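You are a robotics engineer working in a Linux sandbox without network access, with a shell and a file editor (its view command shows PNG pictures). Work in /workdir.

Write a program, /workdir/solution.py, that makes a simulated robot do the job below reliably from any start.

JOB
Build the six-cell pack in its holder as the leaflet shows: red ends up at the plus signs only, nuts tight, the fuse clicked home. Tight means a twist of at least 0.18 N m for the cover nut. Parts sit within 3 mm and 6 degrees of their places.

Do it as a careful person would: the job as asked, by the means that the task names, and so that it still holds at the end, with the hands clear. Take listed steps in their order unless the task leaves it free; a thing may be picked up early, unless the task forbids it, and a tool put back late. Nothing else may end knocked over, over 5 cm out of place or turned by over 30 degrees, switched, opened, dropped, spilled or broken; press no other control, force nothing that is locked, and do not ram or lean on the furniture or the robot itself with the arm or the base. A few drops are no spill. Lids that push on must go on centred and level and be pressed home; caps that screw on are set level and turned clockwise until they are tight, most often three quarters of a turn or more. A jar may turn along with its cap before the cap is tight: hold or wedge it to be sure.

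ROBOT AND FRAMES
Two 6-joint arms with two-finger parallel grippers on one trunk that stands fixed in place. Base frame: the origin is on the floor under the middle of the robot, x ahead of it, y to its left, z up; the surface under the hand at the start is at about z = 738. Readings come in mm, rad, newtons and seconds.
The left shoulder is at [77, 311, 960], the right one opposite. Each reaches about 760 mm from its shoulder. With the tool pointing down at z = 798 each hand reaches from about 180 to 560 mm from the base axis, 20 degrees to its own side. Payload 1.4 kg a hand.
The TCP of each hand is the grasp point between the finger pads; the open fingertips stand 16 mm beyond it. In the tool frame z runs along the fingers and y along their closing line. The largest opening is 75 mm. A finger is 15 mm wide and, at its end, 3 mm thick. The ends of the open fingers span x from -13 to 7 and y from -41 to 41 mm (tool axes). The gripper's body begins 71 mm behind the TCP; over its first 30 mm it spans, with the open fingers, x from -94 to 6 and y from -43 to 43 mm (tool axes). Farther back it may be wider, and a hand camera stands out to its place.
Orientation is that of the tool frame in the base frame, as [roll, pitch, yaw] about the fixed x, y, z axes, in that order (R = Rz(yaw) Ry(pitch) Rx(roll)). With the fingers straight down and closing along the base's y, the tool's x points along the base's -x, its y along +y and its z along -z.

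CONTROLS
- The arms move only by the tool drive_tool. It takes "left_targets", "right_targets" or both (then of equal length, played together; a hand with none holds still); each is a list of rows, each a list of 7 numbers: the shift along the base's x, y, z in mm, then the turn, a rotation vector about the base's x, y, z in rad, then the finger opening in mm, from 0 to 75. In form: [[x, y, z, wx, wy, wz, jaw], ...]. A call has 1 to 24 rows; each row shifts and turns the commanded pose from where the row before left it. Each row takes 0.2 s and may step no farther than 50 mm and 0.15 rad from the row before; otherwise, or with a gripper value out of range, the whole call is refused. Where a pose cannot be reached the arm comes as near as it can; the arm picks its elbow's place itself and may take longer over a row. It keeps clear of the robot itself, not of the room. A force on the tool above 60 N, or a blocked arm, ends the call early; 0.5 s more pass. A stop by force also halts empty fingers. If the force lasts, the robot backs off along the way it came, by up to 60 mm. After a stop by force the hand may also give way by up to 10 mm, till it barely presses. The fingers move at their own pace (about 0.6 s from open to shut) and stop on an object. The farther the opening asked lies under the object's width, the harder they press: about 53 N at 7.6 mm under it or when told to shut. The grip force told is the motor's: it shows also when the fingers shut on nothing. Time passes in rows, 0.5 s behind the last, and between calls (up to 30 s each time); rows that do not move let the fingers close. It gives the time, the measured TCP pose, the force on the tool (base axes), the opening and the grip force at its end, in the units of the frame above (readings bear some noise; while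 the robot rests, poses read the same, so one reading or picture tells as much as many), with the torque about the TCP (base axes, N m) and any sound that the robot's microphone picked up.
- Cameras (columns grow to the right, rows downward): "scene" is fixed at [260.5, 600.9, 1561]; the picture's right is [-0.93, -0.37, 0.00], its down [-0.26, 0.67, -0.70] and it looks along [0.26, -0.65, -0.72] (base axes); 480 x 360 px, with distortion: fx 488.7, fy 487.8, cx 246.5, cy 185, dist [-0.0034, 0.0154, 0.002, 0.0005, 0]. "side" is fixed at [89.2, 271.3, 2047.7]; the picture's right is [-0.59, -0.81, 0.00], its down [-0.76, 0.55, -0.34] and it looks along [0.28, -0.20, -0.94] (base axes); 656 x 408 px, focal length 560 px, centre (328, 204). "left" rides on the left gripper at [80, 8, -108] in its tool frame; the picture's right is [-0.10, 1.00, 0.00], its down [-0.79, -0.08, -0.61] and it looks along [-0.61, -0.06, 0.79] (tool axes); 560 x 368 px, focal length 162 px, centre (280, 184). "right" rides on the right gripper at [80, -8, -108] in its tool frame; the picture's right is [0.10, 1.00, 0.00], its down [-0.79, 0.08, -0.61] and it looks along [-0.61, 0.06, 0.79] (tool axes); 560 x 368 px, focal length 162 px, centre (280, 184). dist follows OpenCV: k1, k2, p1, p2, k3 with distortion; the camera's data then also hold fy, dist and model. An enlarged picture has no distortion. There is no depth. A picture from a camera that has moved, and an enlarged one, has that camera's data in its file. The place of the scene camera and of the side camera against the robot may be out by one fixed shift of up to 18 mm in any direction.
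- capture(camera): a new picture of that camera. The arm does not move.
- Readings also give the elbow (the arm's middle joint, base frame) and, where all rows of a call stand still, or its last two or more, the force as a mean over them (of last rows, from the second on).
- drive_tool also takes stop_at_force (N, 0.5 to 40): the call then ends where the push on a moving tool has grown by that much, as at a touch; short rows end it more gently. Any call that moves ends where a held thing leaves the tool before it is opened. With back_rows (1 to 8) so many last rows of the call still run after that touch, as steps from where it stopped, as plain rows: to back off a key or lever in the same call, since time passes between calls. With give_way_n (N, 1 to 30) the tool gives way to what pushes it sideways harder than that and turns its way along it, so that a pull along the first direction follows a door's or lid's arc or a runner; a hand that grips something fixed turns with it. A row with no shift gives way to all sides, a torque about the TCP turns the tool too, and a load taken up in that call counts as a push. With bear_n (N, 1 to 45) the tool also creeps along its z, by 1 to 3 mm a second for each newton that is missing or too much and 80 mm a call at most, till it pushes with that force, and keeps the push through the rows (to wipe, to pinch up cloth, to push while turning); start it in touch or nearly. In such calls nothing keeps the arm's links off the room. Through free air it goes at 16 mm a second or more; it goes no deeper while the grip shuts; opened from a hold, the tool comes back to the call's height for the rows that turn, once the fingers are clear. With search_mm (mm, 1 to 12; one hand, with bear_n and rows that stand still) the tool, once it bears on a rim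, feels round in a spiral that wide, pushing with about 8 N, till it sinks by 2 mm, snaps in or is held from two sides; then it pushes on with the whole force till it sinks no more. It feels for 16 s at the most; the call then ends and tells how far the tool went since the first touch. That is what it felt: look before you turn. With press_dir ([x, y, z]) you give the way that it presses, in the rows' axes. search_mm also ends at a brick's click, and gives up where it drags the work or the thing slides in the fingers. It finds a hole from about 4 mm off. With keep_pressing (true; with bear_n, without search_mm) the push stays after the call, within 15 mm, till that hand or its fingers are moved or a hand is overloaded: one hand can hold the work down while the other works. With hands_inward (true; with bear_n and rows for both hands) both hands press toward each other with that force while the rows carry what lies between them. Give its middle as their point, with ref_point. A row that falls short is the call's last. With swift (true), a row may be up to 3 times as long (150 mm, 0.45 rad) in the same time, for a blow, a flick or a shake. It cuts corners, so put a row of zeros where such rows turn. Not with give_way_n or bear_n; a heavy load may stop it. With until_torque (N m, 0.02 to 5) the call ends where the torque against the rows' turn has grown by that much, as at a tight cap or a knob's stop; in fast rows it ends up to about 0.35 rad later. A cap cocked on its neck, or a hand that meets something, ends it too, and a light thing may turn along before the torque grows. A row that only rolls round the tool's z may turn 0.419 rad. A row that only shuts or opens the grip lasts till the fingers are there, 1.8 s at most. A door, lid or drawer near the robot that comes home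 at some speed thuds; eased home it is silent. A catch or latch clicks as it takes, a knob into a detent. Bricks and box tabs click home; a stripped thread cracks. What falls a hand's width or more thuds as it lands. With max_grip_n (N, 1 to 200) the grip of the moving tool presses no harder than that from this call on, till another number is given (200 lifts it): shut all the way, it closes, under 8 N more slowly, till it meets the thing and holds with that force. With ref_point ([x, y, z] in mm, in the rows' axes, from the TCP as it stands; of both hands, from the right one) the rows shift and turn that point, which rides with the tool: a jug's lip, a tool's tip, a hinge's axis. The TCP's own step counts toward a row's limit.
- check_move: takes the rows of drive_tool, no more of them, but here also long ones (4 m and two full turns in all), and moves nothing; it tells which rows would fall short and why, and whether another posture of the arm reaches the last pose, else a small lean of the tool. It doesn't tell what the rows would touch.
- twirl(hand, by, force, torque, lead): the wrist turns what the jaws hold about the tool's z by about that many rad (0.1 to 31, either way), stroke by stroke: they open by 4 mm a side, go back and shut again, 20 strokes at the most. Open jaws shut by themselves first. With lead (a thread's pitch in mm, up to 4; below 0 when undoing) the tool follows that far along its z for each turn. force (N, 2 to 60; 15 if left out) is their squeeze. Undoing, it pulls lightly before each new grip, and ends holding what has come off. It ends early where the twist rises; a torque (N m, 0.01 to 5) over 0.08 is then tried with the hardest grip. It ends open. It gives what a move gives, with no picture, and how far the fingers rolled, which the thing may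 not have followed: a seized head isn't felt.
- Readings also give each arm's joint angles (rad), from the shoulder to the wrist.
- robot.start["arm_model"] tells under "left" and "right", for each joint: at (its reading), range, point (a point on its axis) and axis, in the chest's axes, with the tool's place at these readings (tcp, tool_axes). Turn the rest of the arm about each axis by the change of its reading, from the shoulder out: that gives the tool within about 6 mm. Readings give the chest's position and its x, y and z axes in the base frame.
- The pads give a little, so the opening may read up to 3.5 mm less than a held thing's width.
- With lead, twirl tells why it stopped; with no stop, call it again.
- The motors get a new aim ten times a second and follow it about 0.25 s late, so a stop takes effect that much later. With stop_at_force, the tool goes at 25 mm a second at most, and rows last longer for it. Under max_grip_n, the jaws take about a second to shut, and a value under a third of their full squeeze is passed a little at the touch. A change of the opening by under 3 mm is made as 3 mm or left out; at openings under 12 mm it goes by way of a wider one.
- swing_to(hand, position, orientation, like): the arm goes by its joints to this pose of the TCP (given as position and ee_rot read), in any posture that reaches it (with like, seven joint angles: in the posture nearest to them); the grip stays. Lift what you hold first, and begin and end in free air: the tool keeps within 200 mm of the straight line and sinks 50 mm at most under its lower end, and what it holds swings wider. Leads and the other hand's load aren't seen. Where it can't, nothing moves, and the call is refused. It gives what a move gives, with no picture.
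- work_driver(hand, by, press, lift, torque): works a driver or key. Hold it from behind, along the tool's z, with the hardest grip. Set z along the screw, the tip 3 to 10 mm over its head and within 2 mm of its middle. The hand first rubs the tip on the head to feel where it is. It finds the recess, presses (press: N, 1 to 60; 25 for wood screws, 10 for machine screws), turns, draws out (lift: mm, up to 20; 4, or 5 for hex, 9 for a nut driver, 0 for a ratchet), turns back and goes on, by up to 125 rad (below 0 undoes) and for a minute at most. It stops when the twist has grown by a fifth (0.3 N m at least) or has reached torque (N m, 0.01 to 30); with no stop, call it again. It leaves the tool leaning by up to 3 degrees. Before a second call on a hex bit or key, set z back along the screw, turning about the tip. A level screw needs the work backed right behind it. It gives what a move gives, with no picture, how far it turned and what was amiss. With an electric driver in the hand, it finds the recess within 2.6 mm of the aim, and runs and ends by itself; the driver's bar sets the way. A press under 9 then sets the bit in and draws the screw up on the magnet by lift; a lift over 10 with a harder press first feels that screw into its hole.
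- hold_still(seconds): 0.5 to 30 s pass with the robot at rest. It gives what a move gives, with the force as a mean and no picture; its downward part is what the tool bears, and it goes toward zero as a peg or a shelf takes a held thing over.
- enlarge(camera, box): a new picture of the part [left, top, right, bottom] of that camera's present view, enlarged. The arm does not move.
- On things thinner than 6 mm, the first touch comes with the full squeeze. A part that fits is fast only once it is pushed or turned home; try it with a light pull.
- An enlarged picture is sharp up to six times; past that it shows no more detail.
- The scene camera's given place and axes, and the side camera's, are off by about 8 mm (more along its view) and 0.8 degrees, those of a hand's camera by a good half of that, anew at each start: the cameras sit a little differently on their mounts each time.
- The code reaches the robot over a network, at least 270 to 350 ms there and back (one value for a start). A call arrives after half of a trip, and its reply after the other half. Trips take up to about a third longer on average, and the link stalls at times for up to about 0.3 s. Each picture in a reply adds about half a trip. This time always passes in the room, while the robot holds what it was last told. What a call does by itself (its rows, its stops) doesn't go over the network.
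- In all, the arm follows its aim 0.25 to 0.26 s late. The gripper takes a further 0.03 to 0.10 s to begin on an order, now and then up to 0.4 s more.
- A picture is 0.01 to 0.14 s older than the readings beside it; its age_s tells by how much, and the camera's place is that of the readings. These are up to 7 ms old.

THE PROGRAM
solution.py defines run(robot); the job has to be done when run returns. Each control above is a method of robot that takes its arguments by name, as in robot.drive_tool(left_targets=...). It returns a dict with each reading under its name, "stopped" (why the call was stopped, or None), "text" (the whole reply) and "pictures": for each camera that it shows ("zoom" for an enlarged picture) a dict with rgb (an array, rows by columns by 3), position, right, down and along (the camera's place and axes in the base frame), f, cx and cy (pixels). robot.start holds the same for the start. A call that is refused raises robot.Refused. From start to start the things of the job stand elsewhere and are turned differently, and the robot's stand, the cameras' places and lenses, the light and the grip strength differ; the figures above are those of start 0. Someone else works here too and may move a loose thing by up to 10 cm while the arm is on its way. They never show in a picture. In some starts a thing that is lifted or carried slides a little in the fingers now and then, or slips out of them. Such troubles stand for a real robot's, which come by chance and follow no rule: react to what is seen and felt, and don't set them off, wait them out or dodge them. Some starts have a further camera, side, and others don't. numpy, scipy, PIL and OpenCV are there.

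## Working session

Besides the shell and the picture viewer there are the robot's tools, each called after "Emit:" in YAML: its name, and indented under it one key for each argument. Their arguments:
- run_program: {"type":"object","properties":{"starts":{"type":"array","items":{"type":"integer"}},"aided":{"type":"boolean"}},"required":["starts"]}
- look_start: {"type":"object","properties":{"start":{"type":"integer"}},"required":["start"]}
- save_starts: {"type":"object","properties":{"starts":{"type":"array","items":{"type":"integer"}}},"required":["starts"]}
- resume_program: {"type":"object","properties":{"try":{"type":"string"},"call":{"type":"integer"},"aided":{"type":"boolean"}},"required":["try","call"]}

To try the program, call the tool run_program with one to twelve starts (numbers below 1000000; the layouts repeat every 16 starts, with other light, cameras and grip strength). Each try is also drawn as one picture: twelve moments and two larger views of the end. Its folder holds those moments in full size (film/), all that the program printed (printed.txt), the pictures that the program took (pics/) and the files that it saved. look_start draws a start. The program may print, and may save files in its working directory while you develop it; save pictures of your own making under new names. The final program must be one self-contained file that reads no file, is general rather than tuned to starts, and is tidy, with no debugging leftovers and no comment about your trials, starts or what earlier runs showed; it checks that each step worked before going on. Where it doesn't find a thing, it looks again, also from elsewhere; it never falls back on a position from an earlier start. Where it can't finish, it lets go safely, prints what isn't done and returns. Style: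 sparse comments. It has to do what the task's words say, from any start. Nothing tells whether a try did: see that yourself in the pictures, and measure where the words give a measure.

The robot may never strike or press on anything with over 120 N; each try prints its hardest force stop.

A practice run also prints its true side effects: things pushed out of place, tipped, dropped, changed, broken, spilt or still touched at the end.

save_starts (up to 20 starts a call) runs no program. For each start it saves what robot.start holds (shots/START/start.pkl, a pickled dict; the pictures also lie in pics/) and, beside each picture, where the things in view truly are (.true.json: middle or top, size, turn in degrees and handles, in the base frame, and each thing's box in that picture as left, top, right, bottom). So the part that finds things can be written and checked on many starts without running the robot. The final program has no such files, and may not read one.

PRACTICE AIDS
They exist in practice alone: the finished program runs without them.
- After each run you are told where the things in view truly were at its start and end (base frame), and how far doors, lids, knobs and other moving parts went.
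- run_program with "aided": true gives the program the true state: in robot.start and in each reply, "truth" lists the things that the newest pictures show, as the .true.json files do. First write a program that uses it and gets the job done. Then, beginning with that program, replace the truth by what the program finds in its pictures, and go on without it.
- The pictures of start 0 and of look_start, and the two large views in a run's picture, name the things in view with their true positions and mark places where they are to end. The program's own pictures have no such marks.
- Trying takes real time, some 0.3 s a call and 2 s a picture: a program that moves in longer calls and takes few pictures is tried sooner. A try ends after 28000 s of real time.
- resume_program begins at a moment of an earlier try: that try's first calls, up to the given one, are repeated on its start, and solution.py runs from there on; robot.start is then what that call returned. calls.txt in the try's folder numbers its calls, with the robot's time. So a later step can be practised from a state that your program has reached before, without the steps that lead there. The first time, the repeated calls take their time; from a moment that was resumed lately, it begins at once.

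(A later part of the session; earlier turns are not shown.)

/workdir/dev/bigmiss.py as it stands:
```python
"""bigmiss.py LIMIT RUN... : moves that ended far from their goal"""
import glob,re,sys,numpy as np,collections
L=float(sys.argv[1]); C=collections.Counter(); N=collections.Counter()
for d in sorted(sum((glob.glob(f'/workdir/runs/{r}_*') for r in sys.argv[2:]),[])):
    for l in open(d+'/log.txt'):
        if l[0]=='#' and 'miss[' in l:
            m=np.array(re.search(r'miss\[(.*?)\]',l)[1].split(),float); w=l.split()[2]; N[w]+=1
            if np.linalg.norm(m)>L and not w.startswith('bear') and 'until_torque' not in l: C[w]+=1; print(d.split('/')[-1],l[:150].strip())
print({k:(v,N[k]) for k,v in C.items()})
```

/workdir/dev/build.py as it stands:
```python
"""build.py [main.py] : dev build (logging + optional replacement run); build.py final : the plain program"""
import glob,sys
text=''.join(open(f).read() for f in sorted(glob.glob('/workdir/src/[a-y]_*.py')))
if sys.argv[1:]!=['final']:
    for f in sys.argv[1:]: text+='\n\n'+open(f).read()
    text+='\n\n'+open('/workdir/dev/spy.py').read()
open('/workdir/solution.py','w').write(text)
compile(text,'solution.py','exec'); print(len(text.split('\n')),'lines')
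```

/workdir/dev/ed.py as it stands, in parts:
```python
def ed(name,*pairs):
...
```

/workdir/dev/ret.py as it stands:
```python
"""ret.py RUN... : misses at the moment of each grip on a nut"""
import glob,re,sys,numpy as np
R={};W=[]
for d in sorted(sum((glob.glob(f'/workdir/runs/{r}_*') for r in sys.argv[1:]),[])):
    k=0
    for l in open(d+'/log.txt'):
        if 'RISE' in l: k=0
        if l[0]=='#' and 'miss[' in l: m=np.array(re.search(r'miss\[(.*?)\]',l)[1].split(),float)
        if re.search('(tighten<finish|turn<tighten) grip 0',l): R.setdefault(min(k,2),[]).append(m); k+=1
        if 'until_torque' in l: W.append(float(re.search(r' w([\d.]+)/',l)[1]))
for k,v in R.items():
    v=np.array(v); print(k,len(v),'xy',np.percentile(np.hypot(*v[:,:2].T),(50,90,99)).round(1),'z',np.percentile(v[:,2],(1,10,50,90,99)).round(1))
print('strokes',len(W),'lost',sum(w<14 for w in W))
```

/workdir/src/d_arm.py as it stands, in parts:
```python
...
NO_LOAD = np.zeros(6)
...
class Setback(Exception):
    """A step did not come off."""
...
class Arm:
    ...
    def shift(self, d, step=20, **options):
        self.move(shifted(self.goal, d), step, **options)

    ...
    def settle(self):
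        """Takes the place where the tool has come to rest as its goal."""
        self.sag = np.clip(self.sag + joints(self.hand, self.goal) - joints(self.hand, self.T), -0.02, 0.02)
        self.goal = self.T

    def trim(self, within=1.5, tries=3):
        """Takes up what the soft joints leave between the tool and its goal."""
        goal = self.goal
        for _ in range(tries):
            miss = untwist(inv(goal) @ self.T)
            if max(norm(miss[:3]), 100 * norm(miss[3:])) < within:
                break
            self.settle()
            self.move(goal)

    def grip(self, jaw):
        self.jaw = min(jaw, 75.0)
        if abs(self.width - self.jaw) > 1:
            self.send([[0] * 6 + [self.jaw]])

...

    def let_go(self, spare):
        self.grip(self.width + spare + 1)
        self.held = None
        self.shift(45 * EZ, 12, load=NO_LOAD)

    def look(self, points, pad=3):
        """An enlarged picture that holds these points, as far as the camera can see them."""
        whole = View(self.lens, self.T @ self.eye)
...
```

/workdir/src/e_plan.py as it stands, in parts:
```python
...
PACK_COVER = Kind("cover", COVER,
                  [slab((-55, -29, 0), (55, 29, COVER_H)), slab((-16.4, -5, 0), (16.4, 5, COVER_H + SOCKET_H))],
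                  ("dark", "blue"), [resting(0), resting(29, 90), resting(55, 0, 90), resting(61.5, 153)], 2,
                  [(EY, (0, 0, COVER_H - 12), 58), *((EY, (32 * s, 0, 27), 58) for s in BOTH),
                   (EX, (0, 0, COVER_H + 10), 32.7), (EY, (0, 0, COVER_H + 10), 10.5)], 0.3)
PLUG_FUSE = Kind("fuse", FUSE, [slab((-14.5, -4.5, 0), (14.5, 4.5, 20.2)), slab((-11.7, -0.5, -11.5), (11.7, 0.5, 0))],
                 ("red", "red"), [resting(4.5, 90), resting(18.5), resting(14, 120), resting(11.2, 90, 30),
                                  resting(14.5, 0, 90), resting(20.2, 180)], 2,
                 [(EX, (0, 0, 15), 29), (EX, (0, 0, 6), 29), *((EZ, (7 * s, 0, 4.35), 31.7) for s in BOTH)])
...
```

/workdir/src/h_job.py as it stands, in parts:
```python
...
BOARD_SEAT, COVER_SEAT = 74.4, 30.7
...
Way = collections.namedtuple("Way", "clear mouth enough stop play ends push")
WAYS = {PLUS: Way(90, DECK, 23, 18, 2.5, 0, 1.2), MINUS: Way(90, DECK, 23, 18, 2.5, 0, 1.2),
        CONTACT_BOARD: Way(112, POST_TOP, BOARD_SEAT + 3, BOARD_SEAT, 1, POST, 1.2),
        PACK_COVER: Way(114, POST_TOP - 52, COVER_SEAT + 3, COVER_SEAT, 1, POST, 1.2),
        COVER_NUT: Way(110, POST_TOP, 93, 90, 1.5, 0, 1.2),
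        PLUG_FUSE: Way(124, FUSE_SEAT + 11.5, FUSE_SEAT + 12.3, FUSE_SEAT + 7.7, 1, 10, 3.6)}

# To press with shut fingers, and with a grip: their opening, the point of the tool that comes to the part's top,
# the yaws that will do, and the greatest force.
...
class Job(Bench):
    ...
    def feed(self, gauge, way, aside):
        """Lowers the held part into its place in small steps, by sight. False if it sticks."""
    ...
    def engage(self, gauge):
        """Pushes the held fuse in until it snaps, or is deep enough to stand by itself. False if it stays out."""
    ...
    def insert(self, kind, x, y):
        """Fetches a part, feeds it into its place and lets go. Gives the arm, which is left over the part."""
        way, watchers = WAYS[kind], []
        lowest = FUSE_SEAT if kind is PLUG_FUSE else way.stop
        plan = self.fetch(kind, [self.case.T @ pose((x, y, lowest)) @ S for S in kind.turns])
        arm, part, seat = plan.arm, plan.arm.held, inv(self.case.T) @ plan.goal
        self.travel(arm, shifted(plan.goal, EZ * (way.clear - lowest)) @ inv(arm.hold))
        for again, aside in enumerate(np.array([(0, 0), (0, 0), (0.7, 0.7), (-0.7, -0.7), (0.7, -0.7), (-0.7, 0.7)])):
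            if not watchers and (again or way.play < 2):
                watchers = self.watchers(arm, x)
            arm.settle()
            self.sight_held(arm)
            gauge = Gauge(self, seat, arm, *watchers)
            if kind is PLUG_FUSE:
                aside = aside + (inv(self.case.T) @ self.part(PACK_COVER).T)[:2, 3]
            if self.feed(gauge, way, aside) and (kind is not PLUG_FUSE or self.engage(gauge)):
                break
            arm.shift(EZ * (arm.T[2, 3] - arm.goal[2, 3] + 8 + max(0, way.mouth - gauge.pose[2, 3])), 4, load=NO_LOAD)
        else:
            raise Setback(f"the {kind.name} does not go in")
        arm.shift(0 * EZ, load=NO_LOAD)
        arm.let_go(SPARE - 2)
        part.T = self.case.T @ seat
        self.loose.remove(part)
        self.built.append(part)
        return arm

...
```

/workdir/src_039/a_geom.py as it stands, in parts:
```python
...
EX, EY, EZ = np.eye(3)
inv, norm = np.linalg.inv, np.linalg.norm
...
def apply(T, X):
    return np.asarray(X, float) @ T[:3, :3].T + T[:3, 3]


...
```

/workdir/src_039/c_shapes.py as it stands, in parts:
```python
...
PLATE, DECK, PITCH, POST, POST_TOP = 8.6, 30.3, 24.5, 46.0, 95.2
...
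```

```bash
cd /workdir && cat dev/ed.py && cp -r src src_051 && python - <<'E'
import sys; sys.path.insert(0,'dev')
from ed import ed
ed('d','''    def let_go(self, spare):
        self.grip(self.width + spare + 1)
        self.held = None
        self.shift(45 * EZ, 12, load=NO_LOAD)
''','''    def let_go(self, spare):
        """Opens a little, and rises until the fingertips are above what they held."""
        self.grip(self.width + spare + 1)
        top = (apply(self.hold, self.held.kind.hull.points) @ self.goal[2, :3]).max() if self.held else 0
        self.held = None
        self.shift(max(45, top + 25) * EZ, 12, load=NO_LOAD)
''','''                break
            self.settle()
''','''                break
            if norm(miss[:3]) > 28:
                raise Setback(f"the {self.hand} hand has met something")
            self.settle()
''')
ed('h','''FUSE_SEAT + 7.7, 1, 10, 3.6)}
''','''FUSE_SEAT + 7.7, 1, 10, 3.6)}
OVER_BOARD = Way(114, BOARD_SEAT + 8.5, BOARD_SEAT + 1, BOARD_SEAT - 8, 2.5, POST, 1.2)
''','''        way, watchers = WAYS[kind], []
''','''        way, watchers = WAYS[kind], []
        stages = (OVER_BOARD, way) if kind is PACK_COVER else (way,)
''','''            if self.feed(gauge, way, aside) and (kind is not PLUG_FUSE or self.engage(gauge)):
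''','''            if all(self.feed(gauge, s, aside) for s in stages) and (kind is not PLUG_FUSE or self.engage(gauge)):
''')
E
diff -r src src_051; grep -n "COVER\b.*=" src/c_shapes.py | head -3; sed -n 1,67p src/c_shapes.py | grep -n -A6 "^BOARD\|^COVER"
```

```text
def ed(name,*pairs):
    import glob
    f=glob.glob(f'/workdir/src/{name}_*.py')[0] if len(name)==1 else '/workdir/'+name; s=open(f).read()
    for a,b in zip(pairs[::2],pairs[1::2]):
        if isinstance(a,tuple):
            i=s.index(a[0]); j=s.index(a[1],i+1) if a[1] else len(s); s=s[:i]+b+s[j:]
        else:
            assert s.count(a)==1,(s.count(a),a); s=s.replace(a,b)
    open(f,'w').write(s)
diff -r src/d_arm.py src_051/d_arm.py
144,145d143
<             if norm(miss[:3]) > 28:
<                 raise Setback(f"the {self.hand} hand has met something")
160d157
<         """Opens a little, and rises until the fingertips are above what they held."""
162d158
<         top = (apply(self.hold, self.held.kind.hull.points) @ self.goal[2, :3]).max() if self.held else 0
164c160
<         self.shift(max(45, top + 25) * EZ, 12, load=NO_LOAD)
---
>         self.shift(45 * EZ, 12, load=NO_LOAD)
diff -r src/h_job.py src_051/h_job.py
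24d23
< OVER_BOARD = Way(114, BOARD_SEAT + 8.5, BOARD_SEAT + 1, BOARD_SEAT - 8, 2.5, POST, 1.2)
167d165
<         stages = (OVER_BOARD, way) if kind is PACK_COVER else (way,)
180c178
<             if all(self.feed(gauge, s, aside) for s in stages) and (kind is not PLUG_FUSE or self.engage(gauge)):
---
>             if self.feed(gauge, way, aside) and (kind is not PLUG_FUSE or self.engage(gauge)):
37:COVER = [box((0, 0, 25.9), (110.2, 58, 51.8), "glass", 2), box((0, 0, 53.05), (110.2, 58, 2.5), "lid"),
39:COVER += [spot(POST * s, 0, 3.05, COVER_H, "metal", 0.8) for s in BOTH]
8:BOARD_W, BOARD_H, COVER_H, SOCKET_H, NUT_H = 49.0, 6.0, 54.3, 12.0, 11.8
9-BOTH = (-1, 1)
10-
11-HOLDER = [box((0, 0, -PLATE / 2), (159.2, 109.7, PLATE), "wood", 2.5)]
12-HOLDER += [drum(71 * s, 46.3 * t, 3.5, 0, 1.5, "metal", rims=(1,), sides=False) for s in BOTH for t in BOTH]
13-HOLDER += [box((0, 33.6 * s, 4.6), (121, 4, 9.2), "white", 2.5) for s in BOTH]
14-HOLDER += [box((58.5 * s, 0, 4.6), (4, 63.2, 9.2), "white", 2.5) for s in BOTH]
--
30:BOARD = [box((0, 0, BOARD_H / 2), (102, BOARD_W, BOARD_H), "white"), box((0, 0, 6.75), (77.9, 46.8, 1.5), "green")]
31:BOARD += [box((i * PITCH, 0, 7.75), (6.9, 31.9, 0.5), "metal") for i in (-1, 0, 1)]
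32:BOARD += [box((12.3 * s, 12 * t, 8.2), (6, 6, 0.1), "case") for s in BOTH for t in BOTH]
33:BOARD += [drum(POST * s, 0, 4.7, BOARD_H, 8.1, "brass", 1, sides=False) for s in BOTH]
34:BOARD += [spot(POST * s, 0, 2.8, 8.1, "metal", 1) for s in BOTH]
35:BOARD += [box((45, 15.45 * s, 7), (11, 15.9, 2), "yellow") for s in BOTH]
36-
37:COVER = [box((0, 0, 25.9), (110.2, 58, 51.8), "glass", 2), box((0, 0, 53.05), (110.2, 58, 2.5), "lid"),
38-         box((0, 0, COVER_H + SOCKET_H / 2), (32.7, 10.5, SOCKET_H), "lid", 1)]
39:COVER += [spot(POST * s, 0, 3.05, COVER_H, "metal", 0.8) for s in BOTH]
40-
41-NUT = [drum(0, 0, 8.3, 0, 1, "red", 0.8, rims=(0,), sides=False), drum(0, 0, 8.83, 1, 10.4, "red", 0.8, rims=()),
42-       drum(0, 0, 7.85, 10.4, NUT_H, "red", 0.8, rims=(1,), sides=False), spot(0, 0, 2.75, NUT_H, "hole", 0.7)]
43-
44-FUSE = [box((0, 0, 10.1), (29, 9, 20.2), "orange", 1)]
45-FUSE += [box((7.9 * s, 0, -5.75), (7.6, 1, 11.5), "metal", 1) for s in BOTH]
```

```bash
cd /workdir; cat exp/e21.py; python dev/build.py exp/e21.py
```

```text
MOST=1150
1897 lines
```

Emit:
run_program:
  starts: [62,70,200,201,202,203,204,205,207,208,209,210]
  aided: true

```text
start 62: the program ran to its end; ended at 1688 s after 976 calls; force stops 0; side effects: none; picture: runs/052_start62/film.png
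truly, at the start (base frame, mm): round cell middle [331.0, 293.0, 778.0], turned 117.0 degrees; round cell middle [538.0, 255.0, 784.0], turned -175.0 degrees; round cell middle [381.0, 253.0, 778.0], turned -29.0 degrees; round cell middle [609.0, 261.0, 784.0], turned -175.0 degrees; round cell middle [536.0, 322.0, 778.0], turned -127.0 degrees; round cell middle [645.0, 264.0, 784.0], turned -175.0 degrees; contact board middle [355.0, 135.0, 747.0], turned -143.0 degrees; pack cover middle [670.0, 145.0, 776.0], turned -68.0 degrees; cover nut middle [471.0, -22.0, 749.0], turned 40.0 degrees; cover nut middle [587.0, -203.0, 749.0], turned -144.0 degrees; plug-in fuse middle [387.0, 179.0, 756.0], turned 91.0 degrees; fuse block middle [479.0, 157.0, 752.0], turned -86.0 degrees; cell block middle [556.0, 257.0, 756.0], turned 5.0 degrees; cell case middle [569.0, 34.0, 800.0], turned -86.0 degrees
truly, at the end (base frame, mm): round cell middle [558.0, 13.0, 791.0], turned 94.0 degrees; round cell middle [557.0, 38.0, 791.0], turned -142.0 degrees; round cell middle [555.0, 62.0, 791.0], turned -29.0 degrees; round cell middle [579.0, 64.0, 791.0], turned 154.0 degrees; round cell middle [581.0, 40.0, 791.0], turned -150.0 degrees; round cell middle [583.0, 15.0, 791.0], turned 151.0 degrees; contact board middle [569.0, 39.0, 830.0], turned -85.0 degrees; pack cover middle [569.0, 39.0, 815.0], turned -85.0 degrees; cover nut middle [572.0, -8.0, 843.0], turned -43.0 degrees; cover nut middle [565.0, 84.0, 843.0], turned -158.0 degrees; plug-in fuse middle [569.0, 39.0, 854.0], turned 95.0 degrees; cell block middle [554.0, 255.0, 756.0], turned 6.0 degrees; fuse block middle [479.0, 157.0, 752.0], turned -86.0 degrees
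red-down cell: stopped in row 4 (left hand): the held thing left the tool; the commanded pose is now the measured one
cover: the left hand has met something
The pack is built.

start 70: the program ran to its end; ended at 1409 s after 791 calls; force stops 0; side effects: none; picture: runs/052_start70/film.png
truly, at the start (base frame, mm): 
truly, at the end (base frame, mm): 
The pack is built.

start 200: the program ran to its end; ended at 1559 s after 950 calls; force stops 0; side effects: none; picture: runs/052_start200/film.png
truly, at the start (base frame, mm): round cell middle [438.0, 266.0, 777.0], turned -130.0 degrees; round cell middle [561.0, 208.0, 783.0], turned -179.0 degrees; round cell middle [543.0, 297.0, 777.0], turned 48.0 degrees; round cell middle [633.0, 209.0, 783.0], turned -179.0 degrees; round cell middle [443.0, 108.0, 777.0], turned 21.0 degrees; round cell middle [669.0, 210.0, 783.0], turned -179.0 degrees; contact board middle [421.0, -33.0, 746.0], turned 87.0 degrees; pack cover middle [469.0, -314.0, 776.0], turned -115.0 degrees; cover nut middle [628.0, -126.0, 748.0], turned 27.0 degrees; cover nut middle [526.0, -184.0, 748.0], turned 72.0 degrees; plug-in fuse middle [485.0, -30.0, 747.0], turned 28.0 degrees
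truly, at the end (base frame, mm): round cell middle [577.0, 6.0, 790.0], turned -114.0 degrees; round cell middle [602.0, 6.0, 790.0], turned 151.0 degrees; round cell middle [578.0, -43.0, 790.0], turned 19.0 degrees; round cell middle [603.0, -43.0, 790.0], turned 151.0 degrees; round cell middle [602.0, -18.0, 790.0], turned -9.0 degrees; round cell middle [577.0, -19.0, 790.0], turned 150.0 degrees; contact board middle [590.0, -19.0, 829.0], turned -89.0 degrees; pack cover middle [590.0, -18.0, 815.0], turned -89.0 degrees; cover nut middle [589.0, 27.0, 842.0], turned -48.0 degrees; cover nut middle [591.0, -65.0, 842.0], turned 46.0 degrees; plug-in fuse middle [590.0, -19.0, 853.0], turned 92.0 degrees; cell block middle [578.0, 210.0, 755.0], turned 1.0 degrees; fuse block middle [507.0, 105.0, 751.0], turned -89.0 degrees
contact board: the contact board is not as it was seen
The pack is built.

start 201: the program ran to its end; ended at 1435 s after 774 calls; force stops 0; side effects: none; picture: runs/052_start201/film.png
truly, at the start (base frame, mm): round cell middle [470.0, 75.0, 773.0], turned 178.0 degrees; round cell middle [541.0, 72.0, 773.0], turned 178.0 degrees; round cell middle [409.0, 112.0, 767.0], turned 104.0 degrees; round cell middle [613.0, 70.0, 773.0], turned 178.0 degrees; round cell middle [550.0, 138.0, 767.0], turned -98.0 degrees; round cell middle [649.0, 68.0, 773.0], turned 178.0 degrees; contact board middle [358.0, -176.0, 736.0], turned 173.0 degrees; pack cover middle [663.0, -62.0, 765.0], turned 131.0 degrees; cover nut middle [584.0, -272.0, 738.0], turned -161.0 degrees; cover nut middle [547.0, -358.0, 738.0], turned 167.0 degrees; plug-in fuse middle [344.0, -59.0, 736.0], turned -110.0 degrees; cell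 case middle [548.0, -140.0, 789.0], turned -95.0 degrees; fuse block middle [480.0, -4.0, 741.0], turned -95.0 degrees; video antenna middle [568.0, 685.0, 775.0], turned -95.0 degrees; cell block middle [559.0, 72.0, 745.0], turned -2.0 degrees
truly, at the end (base frame, mm): round cell middle [539.0, -109.0, 780.0], turned -141.0 degrees; round cell middle [563.0, -112.0, 780.0], turned 175.0 degrees; round cell middle [561.0, -136.0, 780.0], turned 73.0 degrees; round cell middle [558.0, -160.0, 780.0], turned 160.0 degrees; round cell middle [534.0, -158.0, 780.0], turned -136.0 degrees; round cell middle [536.0, -133.0, 780.0], turned 142.0 degrees; contact board middle [549.0, -135.0, 819.0], turned -95.0 degrees; pack cover middle [549.0, -135.0, 804.0], turned -95.0 degrees; cover nut middle [553.0, -89.0, 832.0], turned -143.0 degrees; cover nut middle [545.0, -181.0, 832.0], turned -175.0 degrees; plug-in fuse middle [549.0, -136.0, 843.0], turned 85.0 degrees; cell case middle [548.0, -140.0, 789.0], turned -95.0 degrees
fuse: the fuse is not as it was seen
The pack is built.

start 202: the program ran to its end; ended at 1360 s after 724 calls; force stops 0; side effects: none; picture: runs/052_start202/film.png
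truly, at the start (base frame, mm): round cell middle [385.0, 91.0, 780.0], turned 112.0 degrees; round cell middle [505.0, 286.0, 786.0], turned 178.0 degrees; round cell middle [319.0, 215.0, 780.0], turned 152.0 degrees; round cell middle [577.0, 284.0, 786.0], turned 178.0 degrees; round cell middle [609.0, 188.0, 780.0], turned -144.0 degrees; round cell middle [613.0, 283.0, 786.0], turned 178.0 degrees; contact board middle [669.0, -171.0, 749.0], turned -114.0 degrees; pack cover middle [656.0, 15.0, 779.0], turned 102.0 degrees; cover nut middle [478.0, -149.0, 751.0], turned 77.0 degrees; cover nut middle [547.0, -251.0, 751.0], turned -80.0 degrees; plug-in fuse middle [446.0, 76.0, 754.0], turned 143.0 degrees; cell case middle [517.0, 66.0, 802.0], turned -92.0 degrees; cell block middle [523.0, 286.0, 758.0], turned -2.0 degrees; fuse block middle [440.0, 198.0, 754.0], turned -92.0 degrees
truly, at the end (base frame, mm): round cell middle [529.0, 71.0, 793.0], turned 110.0 degrees; round cell middle [528.0, 47.0, 793.0], turned 132.0 degrees; round cell middle [506.0, 96.0, 793.0], turned 136.0 degrees; round cell middle [530.0, 96.0, 793.0], turned 132.0 degrees; round cell middle [504.0, 48.0, 793.0], turned 141.0 degrees; round cell middle [504.0, 72.0, 793.0], turned 132.0 degrees; contact board middle [518.0, 72.0, 832.0], turned -92.0 degrees; pack cover middle [518.0, 72.0, 818.0], turned 88.0 degrees; cover nut middle [518.0, 117.0, 845.0], turned 10.0 degrees; cover nut middle [516.0, 25.0, 845.0], turned -18.0 degrees; plug-in fuse middle [517.0, 72.0, 856.0], turned 89.0 degrees; fuse block middle [440.0, 198.0, 754.0], turned -92.0 degrees; cell block middle [519.0, 288.0, 758.0], turned -2.0 degrees
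truly, parts that move: flasher power switch turns from -7 (shut) to 7 (open) degrees: -7 at the start, -7 to -7 on the way, -7 at the end
The pack is built.

start 203: the program ran to its end; ended at 1252 s after 691 calls; force stops 0; side effects: none; picture: runs/052_start203/film.png
truly, at the start (base frame, mm): round cell middle [300.0, 87.0, 770.0], turned -2.0 degrees; round cell middle [516.0, 109.0, 776.0], turned 180.0 degrees; round cell middle [534.0, 211.0, 770.0], turned 4.0 degrees; round cell middle [588.0, 109.0, 776.0], turned 180.0 degrees; round cell middle [632.0, -38.0, 770.0], turned 175.0 degrees; round cell middle [624.0, 108.0, 776.0], turned 180.0 degrees; contact board middle [362.0, -155.0, 739.0], turned -56.0 degrees; pack cover middle [618.0, -136.0, 768.0], turned -96.0 degrees; cover nut middle [418.0, -256.0, 741.0], turned 55.0 degrees; cover nut middle [455.0, -352.0, 741.0], turned 65.0 degrees; plug-in fuse middle [541.0, 39.0, 739.0], turned 0.0 degrees; fuse block middle [436.0, 32.0, 744.0], turned -93.0 degrees; cell block middle [534.0, 109.0, 748.0], turned 0.0 degrees; cell case middle [509.0, -101.0, 792.0], turned -93.0 degrees
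truly, at the end (base frame, mm): round cell middle [522.0, -96.0, 783.0], turned -37.0 degrees; round cell middle [523.0, -72.0, 783.0], turned 176.0 degrees; round cell middle [499.0, -70.0, 783.0], turned 31.0 degrees; round cell middle [521.0, -121.0, 783.0], turned 147.0 degrees; round cell middle [497.0, -120.0, 783.0], turned 143.0 degrees; round cell middle [498.0, -95.0, 783.0], turned 148.0 degrees; contact board middle [510.0, -96.0, 822.0], turned -93.0 degrees; pack cover middle [510.0, -96.0, 807.0], turned -93.0 degrees; cover nut middle [513.0, -50.0, 834.0], turned 64.0 degrees; cover nut middle [508.0, -142.0, 834.0], turned 73.0 degrees; plug-in fuse middle [510.0, -96.0, 846.0], turned 87.0 degrees; video antenna middle [501.0, 724.0, 778.0], turned -93.0 degrees; cell case middle [510.0, -101.0, 792.0], turned -93.0 degrees; cell block middle [531.0, 109.0, 748.0], turned -1.0 degrees
The pack is built.

start 204: the program ran to its end; ended at 1274 s after 736 calls; force stops 0; side effects: none; picture: runs/052_start204/film.png
truly, at the start (base frame, mm): 
truly, at the end (base frame, mm): 
The pack is built.

start 205: the program ran to its end; ended at 1392 s after 784 calls; force stops 0; side effects: none; picture: runs/052_start205/film.png
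truly, at the start (base frame, mm): round cell middle [388.0, 366.0, 771.0], turned 166.0 degrees; round cell middle [457.0, 349.0, 771.0], turned 166.0 degrees; round cell middle [331.0, 167.0, 765.0], turned -85.0 degrees; round cell middle [527.0, 331.0, 771.0], turned 166.0 degrees; round cell middle [539.0, 232.0, 765.0], turned 9.0 degrees; round cell middle [562.0, 323.0, 771.0], turned 166.0 degrees; contact board middle [469.0, -233.0, 734.0], turned 30.0 degrees; pack cover middle [631.0, 66.0, 764.0], turned 117.0 degrees; cover nut middle [479.0, -97.0, 736.0], turned 63.0 degrees; cover nut middle [610.0, -145.0, 736.0], turned -160.0 degrees; plug-in fuse middle [451.0, 86.0, 741.0], turned 50.0 degrees; cell block middle [475.0, 344.0, 743.0], turned -14.0 degrees; fuse block middle [424.0, 200.0, 739.0], turned -85.0 degrees
truly, at the end (base frame, mm): round cell middle [500.0, 107.0, 778.0], turned -164.0 degrees; round cell middle [530.0, 60.0, 778.0], turned 128.0 degrees; round cell middle [527.0, 85.0, 778.0], turned -79.0 degrees; round cell middle [525.0, 109.0, 778.0], turned 129.0 degrees; round cell middle [505.0, 58.0, 778.0], turned -60.0 degrees; round cell middle [503.0, 82.0, 778.0], turned 125.0 degrees; contact board middle [516.0, 83.0, 817.0], turned -84.0 degrees; pack cover middle [516.0, 83.0, 803.0], turned 96.0 degrees; cover nut middle [520.0, 37.0, 830.0], turned 17.0 degrees; cover nut middle [510.0, 129.0, 830.0], turned -161.0 degrees; plug-in fuse middle [515.0, 83.0, 841.0], turned 97.0 degrees; cell block middle [474.0, 345.0, 743.0], turned -14.0 degrees; fuse block middle [424.0, 200.0, 739.0], turned -85.0 degrees
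fuse: the fuse is not as it was seen
The pack is built.

start 207: the program ran to its end; ended at 1331 s after 769 calls; force stops 0; side effects: none; picture: runs/052_start207/film.png
truly, at the start (base frame, mm): round cell middle [321.0, 119.0, 770.0], turned 12.0 degrees; round cell middle [514.0, 182.0, 776.0], turned -178.0 degrees; round cell middle [323.0, 211.0, 770.0], turned 146.0 degrees; round cell middle [586.0, 185.0, 776.0], turned -178.0 degrees; round cell middle [597.0, 92.0, 770.0], turned -57.0 degrees; round cell middle [622.0, 186.0, 776.0], turned -178.0 degrees; contact board middle [363.0, -25.0, 739.0], turned 36.0 degrees; pack cover middle [489.0, -319.0, 768.0], turned 85.0 degrees; cover nut middle [512.0, -129.0, 741.0], turned -54.0 degrees; cover nut middle [613.0, -232.0, 741.0], turned -35.0 degrees; plug-in fuse middle [369.0, 115.0, 739.0], turned -97.0 degrees; fuse block middle [465.0, 99.0, 744.0], turned -90.0 degrees; cell case middle [544.0, -31.0, 791.0], turned -90.0 degrees; cell block middle [532.0, 183.0, 748.0], turned 2.0 degrees
truly, at the end (base frame, mm): round cell middle [556.0, -26.0, 783.0], turned -18.0 degrees; round cell middle [532.0, -26.0, 783.0], turned 149.0 degrees; round cell middle [532.0, -1.0, 783.0], turned 119.0 degrees; round cell middle [556.0, -50.0, 783.0], turned 149.0 degrees; round cell middle [531.0, -50.0, 783.0], turned -85.0 degrees; round cell middle [556.0, -1.0, 783.0], turned 149.0 degrees; contact board middle [544.0, -26.0, 821.0], turned -90.0 degrees; pack cover middle [544.0, -25.0, 807.0], turned 90.0 degrees; cover nut middle [545.0, 20.0, 834.0], turned -71.0 degrees; cover nut middle [544.0, -72.0, 834.0], turned -2.0 degrees; plug-in fuse middle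 [544.0, -25.0, 845.0], turned 89.0 degrees; cell block middle [530.0, 183.0, 748.0], turned 2.0 degrees; fuse block middle [465.0, 99.0, 744.0], turned -90.0 degrees
The pack is built.

start 208: the program ran to its end; ended at 1362 s after 792 calls; force stops 0; side effects: none; picture: runs/052_start208/film.png
truly, at the start (base frame, mm): round cell middle [355.0, 91.0, 773.0], turned 73.0 degrees; round cell middle [462.0, 180.0, 779.0], turned 180.0 degrees; round cell middle [426.0, 180.0, 779.0], turned 180.0 degrees; round cell middle [534.0, 179.0, 779.0], turned 180.0 degrees; round cell middle [637.0, 9.0, 773.0], turned -22.0 degrees; round cell middle [570.0, 179.0, 779.0], turned 180.0 degrees; contact board middle [298.0, -80.0, 742.0], turned 0.0 degrees; pack cover middle [569.0, -236.0, 772.0], turned 86.0 degrees; cover nut middle [429.0, -84.0, 744.0], turned 43.0 degrees; cover nut middle [461.0, -161.0, 744.0], turned 156.0 degrees; plug-in fuse middle [398.0, -25.0, 743.0], turned -121.0 degrees; cell case middle [530.0, -80.0, 795.0], turned -97.0 degrees; cell block middle [480.0, 179.0, 751.0], turned 0.0 degrees; fuse block middle [466.0, 58.0, 747.0], turned -97.0 degrees
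truly, at the end (base frame, mm): round cell middle [543.0, -76.0, 786.0], turned 34.0 degrees; round cell middle [546.0, -52.0, 786.0], turned 174.0 degrees; round cell middle [521.0, -49.0, 786.0], turned -130.0 degrees; round cell middle [540.0, -100.0, 786.0], turned 140.0 degrees; round cell middle [515.0, -98.0, 786.0], turned -42.0 degrees; round cell middle [519.0, -73.0, 786.0], turned 144.0 degrees; contact board middle [531.0, -75.0, 825.0], turned -96.0 degrees; pack cover middle [531.0, -74.0, 811.0], turned 83.0 degrees; cover nut middle [525.0, -121.0, 838.0], turned 12.0 degrees; cover nut middle [536.0, -29.0, 838.0], turned 133.0 degrees; plug-in fuse middle [531.0, -74.0, 849.0], turned 83.0 degrees; cell block middle [479.0, 179.0, 751.0], turned 0.0 degrees; fuse block middle [466.0, 58.0, 747.0], turned -97.0 degrees
nut: the nut is not as it was seen
The pack is built.

start 209: the program ran to its end; ended at 1433 s after 836 calls; force stops 0; side effects: none; picture: runs/052_start209/film.png
truly, at the start (base frame, mm): round cell middle [343.0, 159.0, 780.0], turned -117.0 degrees; round cell middle [495.0, 290.0, 786.0], turned -171.0 degrees; round cell middle [385.0, 184.0, 780.0], turned -81.0 degrees; round cell middle [566.0, 301.0, 786.0], turned -171.0 degrees; round cell middle [683.0, 177.0, 780.0], turned 89.0 degrees; round cell middle [602.0, 307.0, 786.0], turned -171.0 degrees; contact board middle [457.0, -187.0, 749.0], turned 116.0 degrees; pack cover middle [660.0, 14.0, 778.0], turned 104.0 degrees; cover nut middle [482.0, -67.0, 751.0], turned -143.0 degrees; cover nut middle [550.0, -72.0, 751.0], turned 95.0 degrees; plug-in fuse middle [354.0, 64.0, 749.0], turned 25.0 degrees; cell block middle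 [513.0, 293.0, 758.0], turned 9.0 degrees
truly, at the end (base frame, mm): round cell middle [572.0, 57.0, 793.0], turned -112.0 degrees; round cell middle [570.0, 81.0, 793.0], turned 153.0 degrees; round cell middle [546.0, 79.0, 793.0], turned -96.0 degrees; round cell middle [576.0, 32.0, 793.0], turned 151.0 degrees; round cell middle [551.0, 30.0, 793.0], turned 17.0 degrees; round cell middle [548.0, 55.0, 793.0], turned 155.0 degrees; contact board middle [561.0, 56.0, 832.0], turned -85.0 degrees; pack cover middle [561.0, 56.0, 817.0], turned 95.0 degrees; cover nut middle [565.0, 10.0, 845.0], turned 132.0 degrees; cover nut middle [557.0, 101.0, 845.0], turned 68.0 degrees; plug-in fuse middle [561.0, 57.0, 856.0], turned 96.0 degrees; cell block middle [512.0, 293.0, 758.0], turned 9.0 degrees; fuse block middle [470.0, 173.0, 754.0], turned -85.0 degrees
contact board: the contact board is not as it was seen
The pack is built.

start 210: the program ran to its end; ended at 1315 s after 717 calls; force stops 0; side effects: none; picture: runs/052_start210/film.png
truly, at the start (base frame, mm): round cell middle [335.0, 258.0, 744.0], turned 88.0 degrees; round cell middle [475.0, 244.0, 774.0], turned 169.0 degrees; round cell middle [285.0, 232.0, 768.0], turned -142.0 degrees; round cell middle [546.0, 230.0, 774.0], turned 169.0 degrees; round cell middle [368.0, 343.0, 768.0], turned 79.0 degrees; round cell middle [581.0, 223.0, 774.0], turned 169.0 degrees; contact board middle [383.0, -232.0, 737.0], turned 105.0 degrees; pack cover middle [623.0, -262.0, 767.0], turned -98.0 degrees; cover nut middle [318.0, 36.0, 739.0], turned 7.0 degrees; cover nut middle [467.0, -119.0, 739.0], turned -180.0 degrees; plug-in fuse middle [259.0, 89.0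, 738.0], turned 13.0 degrees; fuse block middle [440.0, 158.0, 742.0], turned -96.0 degrees; cell block middle [493.0, 241.0, 746.0], turned -11.0 degrees; cell case middle [506.0, 21.0, 790.0], turned -96.0 degrees
truly, at the end (base frame, mm): round cell middle [491.0, 2.0, 781.0], turned -69.0 degrees; round cell middle [516.0, -1.0, 781.0], turned 160.0 degrees; round cell middle [496.0, 51.0, 781.0], turned -130.0 degrees; round cell middle [493.0, 27.0, 781.0], turned 130.0 degrees; round cell middle [518.0, 24.0, 781.0], turned 48.0 degrees; round cell middle [521.0, 49.0, 781.0], turned 129.0 degrees; contact board middle [507.0, 26.0, 820.0], turned -95.0 degrees; pack cover middle [506.0, 26.0, 806.0], turned -95.0 degrees; cover nut middle [501.0, -21.0, 833.0], turned -55.0 degrees; cover nut middle [511.0, 71.0, 833.0], turned -170.0 degrees; plug-in fuse middle [506.0, 25.0, 844.0], turned 85.0 degrees; cell block middle [483.0, 238.0, 746.0], turned -10.0 degrees; fuse block middle [440.0, 158.0, 742.0], turned -96.0 degrees
The pack is built.
```

```bash
cd /workdir; cp -r src src_052; python dev/lg.py 052 | cut -c1-330; python dev/bigmiss.py 15 052; python dev/ret.py 052; n=$(grep -n "met something" runs/052_start62/log.txt | cut -d: -f1); sed -n "$((n-30)),$((n+8))p" runs/052_start62/log.txt | cut -c1-200
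```

```text
== 052_start200
 |0@43 r2.1 |1@72 l1.8 |2@103 l2.0 |3@136 l1.3 |4@166 l1.3 |5@198 l1.3 |6@229 via l0.9 via r0.9
   253 >> contact board: the contact board is not as it was seen
 via r0.9 l0.8 |7@339 r1.2 |8@408 r1.8 |9@590 r1.3 |10@837 via r1.7 r1.7
   NOTE 942 heard: snap
   950 >> The pack is built.
 calls 950 real 1751.3 cpu 91.26
== 052_start201
 |0@42 r2.2 |1@74 r2.0 |2@106 l1.9 |3@141 r1.3 |4@171 l1.2 |5@203 l1.2 |6@235 r1.6 |7@281 via l0.6 r2.0 |8@375 r1.7 |9@507 r1.6 |10@643 r1.4
   646 >> fuse: the fuse is not as it was seen
 r1.4
   NOTE 767 heard: snap
   774 >> The pack is built.
 calls 774 real 1729.48 cpu 80.38
== 052_start202
 |0@42 l2.2 |1@73 r2.0 |2@102 l2.1 |3@136 l1.3 |4@168 l1.3 |5@199 l1.3 |6@228 via r0.5 l1.5 |7@298 via r0.8 l1.9 |8@376 r1.7 |9@507 l1.7 |10@642 via l1.1 r1.5
   NOTE 715 heard: snap
   724 >> The pack is built.
 calls 724 real 1668.19 cpu 84.56
== 052_start203
 |0@43 r2.2 |1@72 l1.8 |2@104 l1.6 |3@135 r1.3 |4@168 l1.4 |5@204 l1.2 |6@237 r1.6 |7@288 via r0.8 |8@350 r1.8 |9@474 r1.8 |10@603 via r1.6 r1.6
   NOTE 682 heard: snap
   691 >> The pack is built.
 calls 691 real 1506.13 cpu 73.58
== 052_start204
 |0@43 r2.1 |1@75 r1.9 |2@107 l2.0 |3@138 l1.3 |4@168 l1.3 |5@203 l1.3 |6@233 via l1.5 r1.5 |7@308 r1.8 |8@370 r1.6 |9@516 r1.6 |10@669 r1.4
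   NOTE 727 heard: snap
   736 >> The pack is built.
 calls 736 real 1613.28 cpu 69.48
== 052_start205
 |0@42 l2.2 |1@73 l2.0 |2@102 l2.0 |3@131 l1.4 |4@160 l1.3 |5@188 l1.3 |6@220 via r1.7 l1.7 |7@281 via l0.9 |8@342 l1.8 |9@485 r1.5 |10@633 via l0.6 l1.6
   653 >> fuse: the fuse is not as it was seen
 l1.4
   NOTE 756 heard: snap stopped in row 5 (left hand): the arm was blocked; the commanded pose is now the measured one
   784 >> The pack is built.
 calls 784 real 1752.69 cpu 85.5
== 052_start207
 |0@57 r2.1 |1@93 r1.9 |2@129 l1.9 |3@173 l1.3 |4@216 l1.3 |5@249 l1.3 |6@280 l1.2 |7@332 r1.5 |8@387 r1.7 |9@521 r1.6 |10@671 r1.1
   NOTE 761 heard: snap
   769 >> The pack is built.
 calls 769 real 1716.53 cpu 71.5
== 052_start208
 |0@43 r2.1 |1@72 r2.0 |2@101 l1.9 |3@133 r1.3 |4@216 l1.3 |5@252 l1.3 |6@281 via l1.6 r1.6 |7@354 r1.5 |8@412 r1.6
   420 >> nut: the nut is not as it was seen
 r1.7 |9@610 r1.6 |10@742 r1.5
   NOTE 783 heard: snap
   792 >> The pack is built.
 calls 792 real 1619.25 cpu 79.19
== 052_start209
 |0@42 l2.1 |1@73 r1.9 |2@112 l1.9 |3@145 l1.3 |4@176 l1.3 |5@207 l1.3 |6@238 via r1.6 l1.6
   268 >> contact board: the contact board is not as it was seen
 l1.6 |7@337 via r0.6 l1.7 |8@432 l1.6 |9@604 r1.3 |10@755 l1.5
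   NOTE 808 heard: snap
   836 >> The pack is built.
 calls 836 real 1703.77 cpu 82.42
== 052_start210
 |0@42 l2.1 |1@78 r2.1 |2@115 via l1.9 l1.9 |3@166 l1.4 |4@196 r1.3 |5@229 l1.4 |6@261 r1.5 |7@310 r1.1 |8@373 r1.8 |9@496 r1.7 |10@658 l1.6
   NOTE 708 heard: snap
   717 >> The pack is built.
 calls 717 real 1478.75 cpu 71.84
== 052_start62
 |0@42 l2.1 |1@73 r2.0 |2@106 l2.0 |3@143 l1.3
   153 >> red-down cell: stopped in row 4 (left hand): the held thing left the tool; the commanded pose is now the measured one
 l1.3 |4@244 l1.3 |5@273 via l1.0 r1.1 |6@326 via r1.5 l1.5 |7@393 via l1.0
   397 >> cover: the left hand has met something
 via l0.9 |8@524 l1.6 |9@716 r1.4 |10@870 l1.5
   NOTE 968 heard: snap
   976 >> The pack is built.
 calls 976 real 2172.94 cpu 101.97
== 052_start70
 |0@42 l2.2 |1@71 l2.1 |2@102 l2.1 |3@135 l1.4 |4@169 l1.3 |5@202 l1.4 |6@232 via r1.6 l1.6 |7@300 r1.5 |8@395 r1.7 |9@528 l1.6 |10@674 via l1.5 l1.5
   NOTE 784 heard: snap
   791 >> The pack is built.
 calls 791 real 1862.52 cpu 84.25
052_start200 #377 r feed<insert n2 [578.8 -20.4 892.5] y1 t58 miss[ 4.   6.4 13.4] F[ 0 -1  1] M[-0.07 -0.02  0.01] w31.9/56
052_start200 #380 r feed<insert n2 [576.6 -20.7 892.2] y1 t58 miss[ 5.9  6.5 13.6] F[ 0 -1  0] M[-0.04 -0.1   0.02] w31.9/57
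052_start201 #197 l feed<insert n4 [ 543.8 -170.5  823.2] y-51 t53 miss[ 0.4 -4.5 14.5] F[ 2 -1 -1] M[ 0.02  0.05 -0.04] w19.8/58
052_start205 #295 l pick<fetch n5 [625.8  64.2 841.6] y-64 t45 miss[ -7.3   2.7 -16.4] F[ 0  0 -2] M[-0.02 -0.01 -0.01] w10.1/59
052_start207 #196 l feed<insert n4 [545.   10.4 826. ] y-45 t36 miss[ 0.9 -2.3 20.3] F[ 1 -1  4] M[0.21 0.2  0.03] w19.8/55
052_start208 #165 r feed<insert n3 [537.3 -49.7 828.9] y38 t44 miss[ 3.4 -0.6 17.3] F[-3 -2  7] M[-0.14  0.28  0.03] w20.0/54
052_start208 #490 r feed<insert n1 [ 511.9 -123.3  851.1] y24 t16 miss[ 9.4  3.9 13.6] F[2 1 5] M[ 0.02  0.04 -0.01] w16.8/53
052_start208 #493 r feed<insert n1 [ 510.7 -123.7  849.6] y24 t16 miss[10.3  5.  15. ] F[0 0 4] M[ 0.04 -0.01  0.01] w16.8/53
052_start209 #302 l pick<fetch n5 [ 414.2 -179.9  804.3] y-56 t40 miss[ -5.2   2.8 -13.8] F[-4  5  0] M[-0.06 -0.06 -0.04] w48.0/50
052_start210 #320 r pick<fetch n5 [ 609.4 -265.8  841.2] y-8 t60 miss[ -6.7  -2.1 -14.7] F[ 0  0 -3] M[-0.04 -0.06 -0.01] w31.8/50
052_start62 #153 l cross<travel n17 [563.9  81.6 914.7] y-39 t31 miss[-49.  189.6  23.8] F[ 1  0 -2] M[-0.01 -0.07 -0.05] w0.0/32
052_start62 #395 l cross<travel n10 [642.3 200.2 868.3] y-66 t45 miss[-19.7   4.3 -22.9] F[-2  0  0] M[ 0.03  0.   -0.02] w75.0/0
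052_start62 #397 l pick<fetch n4 [654.9 203.4 837.9] y-66 t45 miss[-25.7   4.1 -21.4] F[-2  0  0] M[0.02 0.04 0.07] w75.0/0
052_start62 #501 l feed<insert n1 [562.7  64.5 847.7] y-83 t53 miss[-0.9 -2.3 16.2] F[-2  2  3] M[-0.08  0.04 -0.04] w9.9/54
052_start70 #329 r feed<insert n2 [492.5  92.7 867.1] y93 t49 miss[ 4.1  4.5 14.3] F[7 4 3] M[-0.19  0.13 -0.04] w57.7/55
{'feed<insert': (9, 940), 'pick<fetch': (4, 476), 'cross<travel': (2, 488)}
0 110 xy [1.1 3.  5.8] z [-2.7 -2.1 -0.1  2.8  6.7]
1 98 xy [1.2 2.9 5.7] z [-3.7 -2.1 -0.2  1.8  6.4]
2 249 xy [1.2 2.7 5.6] z [-3.3 -2.  -0.2  1.9  7.1]
strokes 457 lost 0
  @385 find<anchor HOLDER s0.89 n262 [569.6  53.9 752.8] [  0.5   0.1 -83.8] moved[-1.1  0.6 -0.3] 0.0s
  @385 find<anchor CASE s0.82 n248 [569.3  54.4 752.8] [  0.5   0.1 -83.8] moved[0.2 0.  0. ] 0.0s
  @385 read<feed BOARD s0.83 n497 [569.   53.6 829.9] [ -0.    0.1 -83.7] moved[-0.  -0.3 -0.1] 0.1s
   GAUGE [ 0.4  0.1 77. ] [-0.2  0.   0.1] hold [ 8.6 -0.1 15.7] [-179.9  -41.1 -179.9]
#386 l feed<insert n1 [574.1  55.1 851.8] y-84 t41 miss[-5.7  3.7 -7.8] F[ 4 -1  0] M[0.05 0.06 0.01] w48.0/54 {'load': -0.4}
  @387 find<anchor HOLDER s0.90 n474 [557.4  51.3 753.6] [ -0.1  -0.2 -83.9] moved[ 0.  0. -0.] 0.0s
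  @387 find<anchor CASE s0.91 n519 [556.9  51.7 753.6] [ -0.1  -0.2 -83.8] moved[-0.2 -0.1  0. ] 0.0s
  @387 read<feed BOARD s0.81 n472 [558.6  52.4 827.3] [  0.1  -0.2 -83.5] moved[ 1.4  1.1 -0.9] 0.1s
  @388 find<anchor HOLDER s0.87 n258 [568.6  53.5 752.7] [  0.5   0.1 -83.8] moved[-1.  -0.4 -0.2] 0.0s
  @388 find<anchor CASE s0.86 n263 [568.4  54.  752.6] [  0.4   0.1 -83.8] moved[ 0.3  0.  -0. ] 0.0s
  @388 read<feed BOARD s0.81 n477 [568.5  53.2 827.4] [  0.3   0.  -83.8] moved[-0.   0.1  0. ] 0.0s
   GAUGE [ 0.6  0.5 74.6] [ 0.1 -0.1  0.1] hold [ 8.6 -0.1 15.6] [ 180.   -41.1 -179.9]
#389 l insert<step n1 [574.1  55.1 851.8] y-84 t41 miss[-5.3  4.1 -4.9] F[-2  1 -1] M[ 0.01 -0.04 -0.03] w48.0/55 
#390 l let_go<insert grip 58 F[ 4 -1  0] M[0.   0.04 0.01] w58.1/0
#391 l let_go<insert n4 [574.1  55.1 896.8] y-84 t41 miss[-2.9  4.  -1.2] F[0 0 0] M[ 0.   -0.03  0.03] w58.1/0 
  @392 find<anchor HOLDER s0.43 n95 [575.6  48.3 748.7] [ -0.3  -0.1 -84.2] moved[17.6 -4.7 -4.7] 0.1s
  @392 find<anchor CASE s0.48 n149 [573.3  54.2 752.8] [  0.5   0.1 -83.9] moved[15.6  0.8 -0.6] 0.1s
  @392 find<anchor HOLDER s0.91 n124 [573.6  53.  752.3] [  0.7   0.1 -83.9] moved[ 0.1 -0.7 -0.5] 0.0s
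  @392 find<anchor CASE s0.72 n172 [573.3  54.1 752.5] [  0.7   0.2 -83.9] moved[0.  0.6 0.2] 0.0s
  @393 rise<finish BOARD s0.91 n745 [573.2  53.5 827.4] [  0.6   0.1 -83.9] moved[ 0.7 -0.3  0.5] 0.3s
   RISE contact board 0.45
STEP 7 call 393 t=627/598 cpu 55
STOPOVER left ease 1.28 w10.5 sw0 x0 from [655.  171.7 812.7] y-66 t55 to [ 336.1 -173.2  812.8] y-60 t55 2.4s
PICK cover left ease 0.99 w58 sw0 x32 from [642.1 200.1 776.6] y-66 t45 to [553.5  92.4 816.1] y-84 t45
#394 r cross<park n21 [ 250. -400.  950.] y-10 t-0 miss[ 2.4  0.3 -0.9] F[1 0 0] M[-0.05  0.04  0.04] w75.0/0 
#395 l cross<travel n10 [642.3 200.2 868.3] y-66 t45 miss[-19.7   4.3 -22.9] F[-2  0  0] M[ 0.03  0.   -0.02] w75.0/0 
  @396 sight<pick COVER s0.88 n379 [670.9 167.9 744.1] [ -0.3  -0.2 114.1] moved[12.7  3.6 -0.7] 0.1s
  @396 sight<pick COVER s0.38 n165 [665.9 157.8 741.3] [  0.1   0.7 113.3] moved[ 7.7 -6.6 -3.5] 0.1s
  @396 sight<pick COVER s0.89 n382 [671.  167.9 744.1] [ -0.4  -0.2 114.2] moved[ 0.1  0.  -0. ] 0.1s
#397 l pick<fetch n4 [654.9 203.4 837.9] y-66 t45 miss[-25.7   4.1 -21.4] F[-2  0  0] M[0.02 0.04 0.07] w75.0/0 
>> cover: the left hand has met something
#398 l cross<park n24 [250. 400. 950.] y10 t-0 miss[-2.2  1.   2.4] F[2 0 2] M[0.03 0.02 0.04] w75.0/0 
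#400 l cross<travel n25 [554.5  53.6 902. ] y0 t30 miss[-3.3  3.5 -4. ] F[1 1 2] M[ 0.04  0.13 -0.03] w75.0/0 
  @401 find<anchor HOLDER s0.99 n244 [564.1  53.5 753.8] [  0.2  -0.  -83.6] moved[6.2 0.5 0.4] 0.1s
  @401 find<anchor CASE s0.70 n174 [563.1  53.9 754.6] [ -0.3   0.1 -83.4] moved[5.3 0.3 1.2] 0.1s
  @401 find<anchor HOLDER s0.91 n358 [564.1  53.5 753.9] [  0.2  -0.  -83.6] moved[-0.   0.   0.1] 0.0s
  @401 find<anchor CASE s0.90 n300 [563.7  53.8 753.8] [  0.1   0.  -83.4] moved[-0.2 -0.3 -0. ] 0.0s
  @402 rise<recover COVER s0.26 n126 [563.7  53.6 789.4] [ -0.    0.3 -83.3] moved[ 0.1 -0.2  4.8] 0.3s
#403 l cross<overlook n18 [ 300.  230. 1060.] y-10 t20 miss[-1.   0.4  1.7] F[ 0 -1  1] M[ 0.02 -0.02  0.01] w75.0/0 
```

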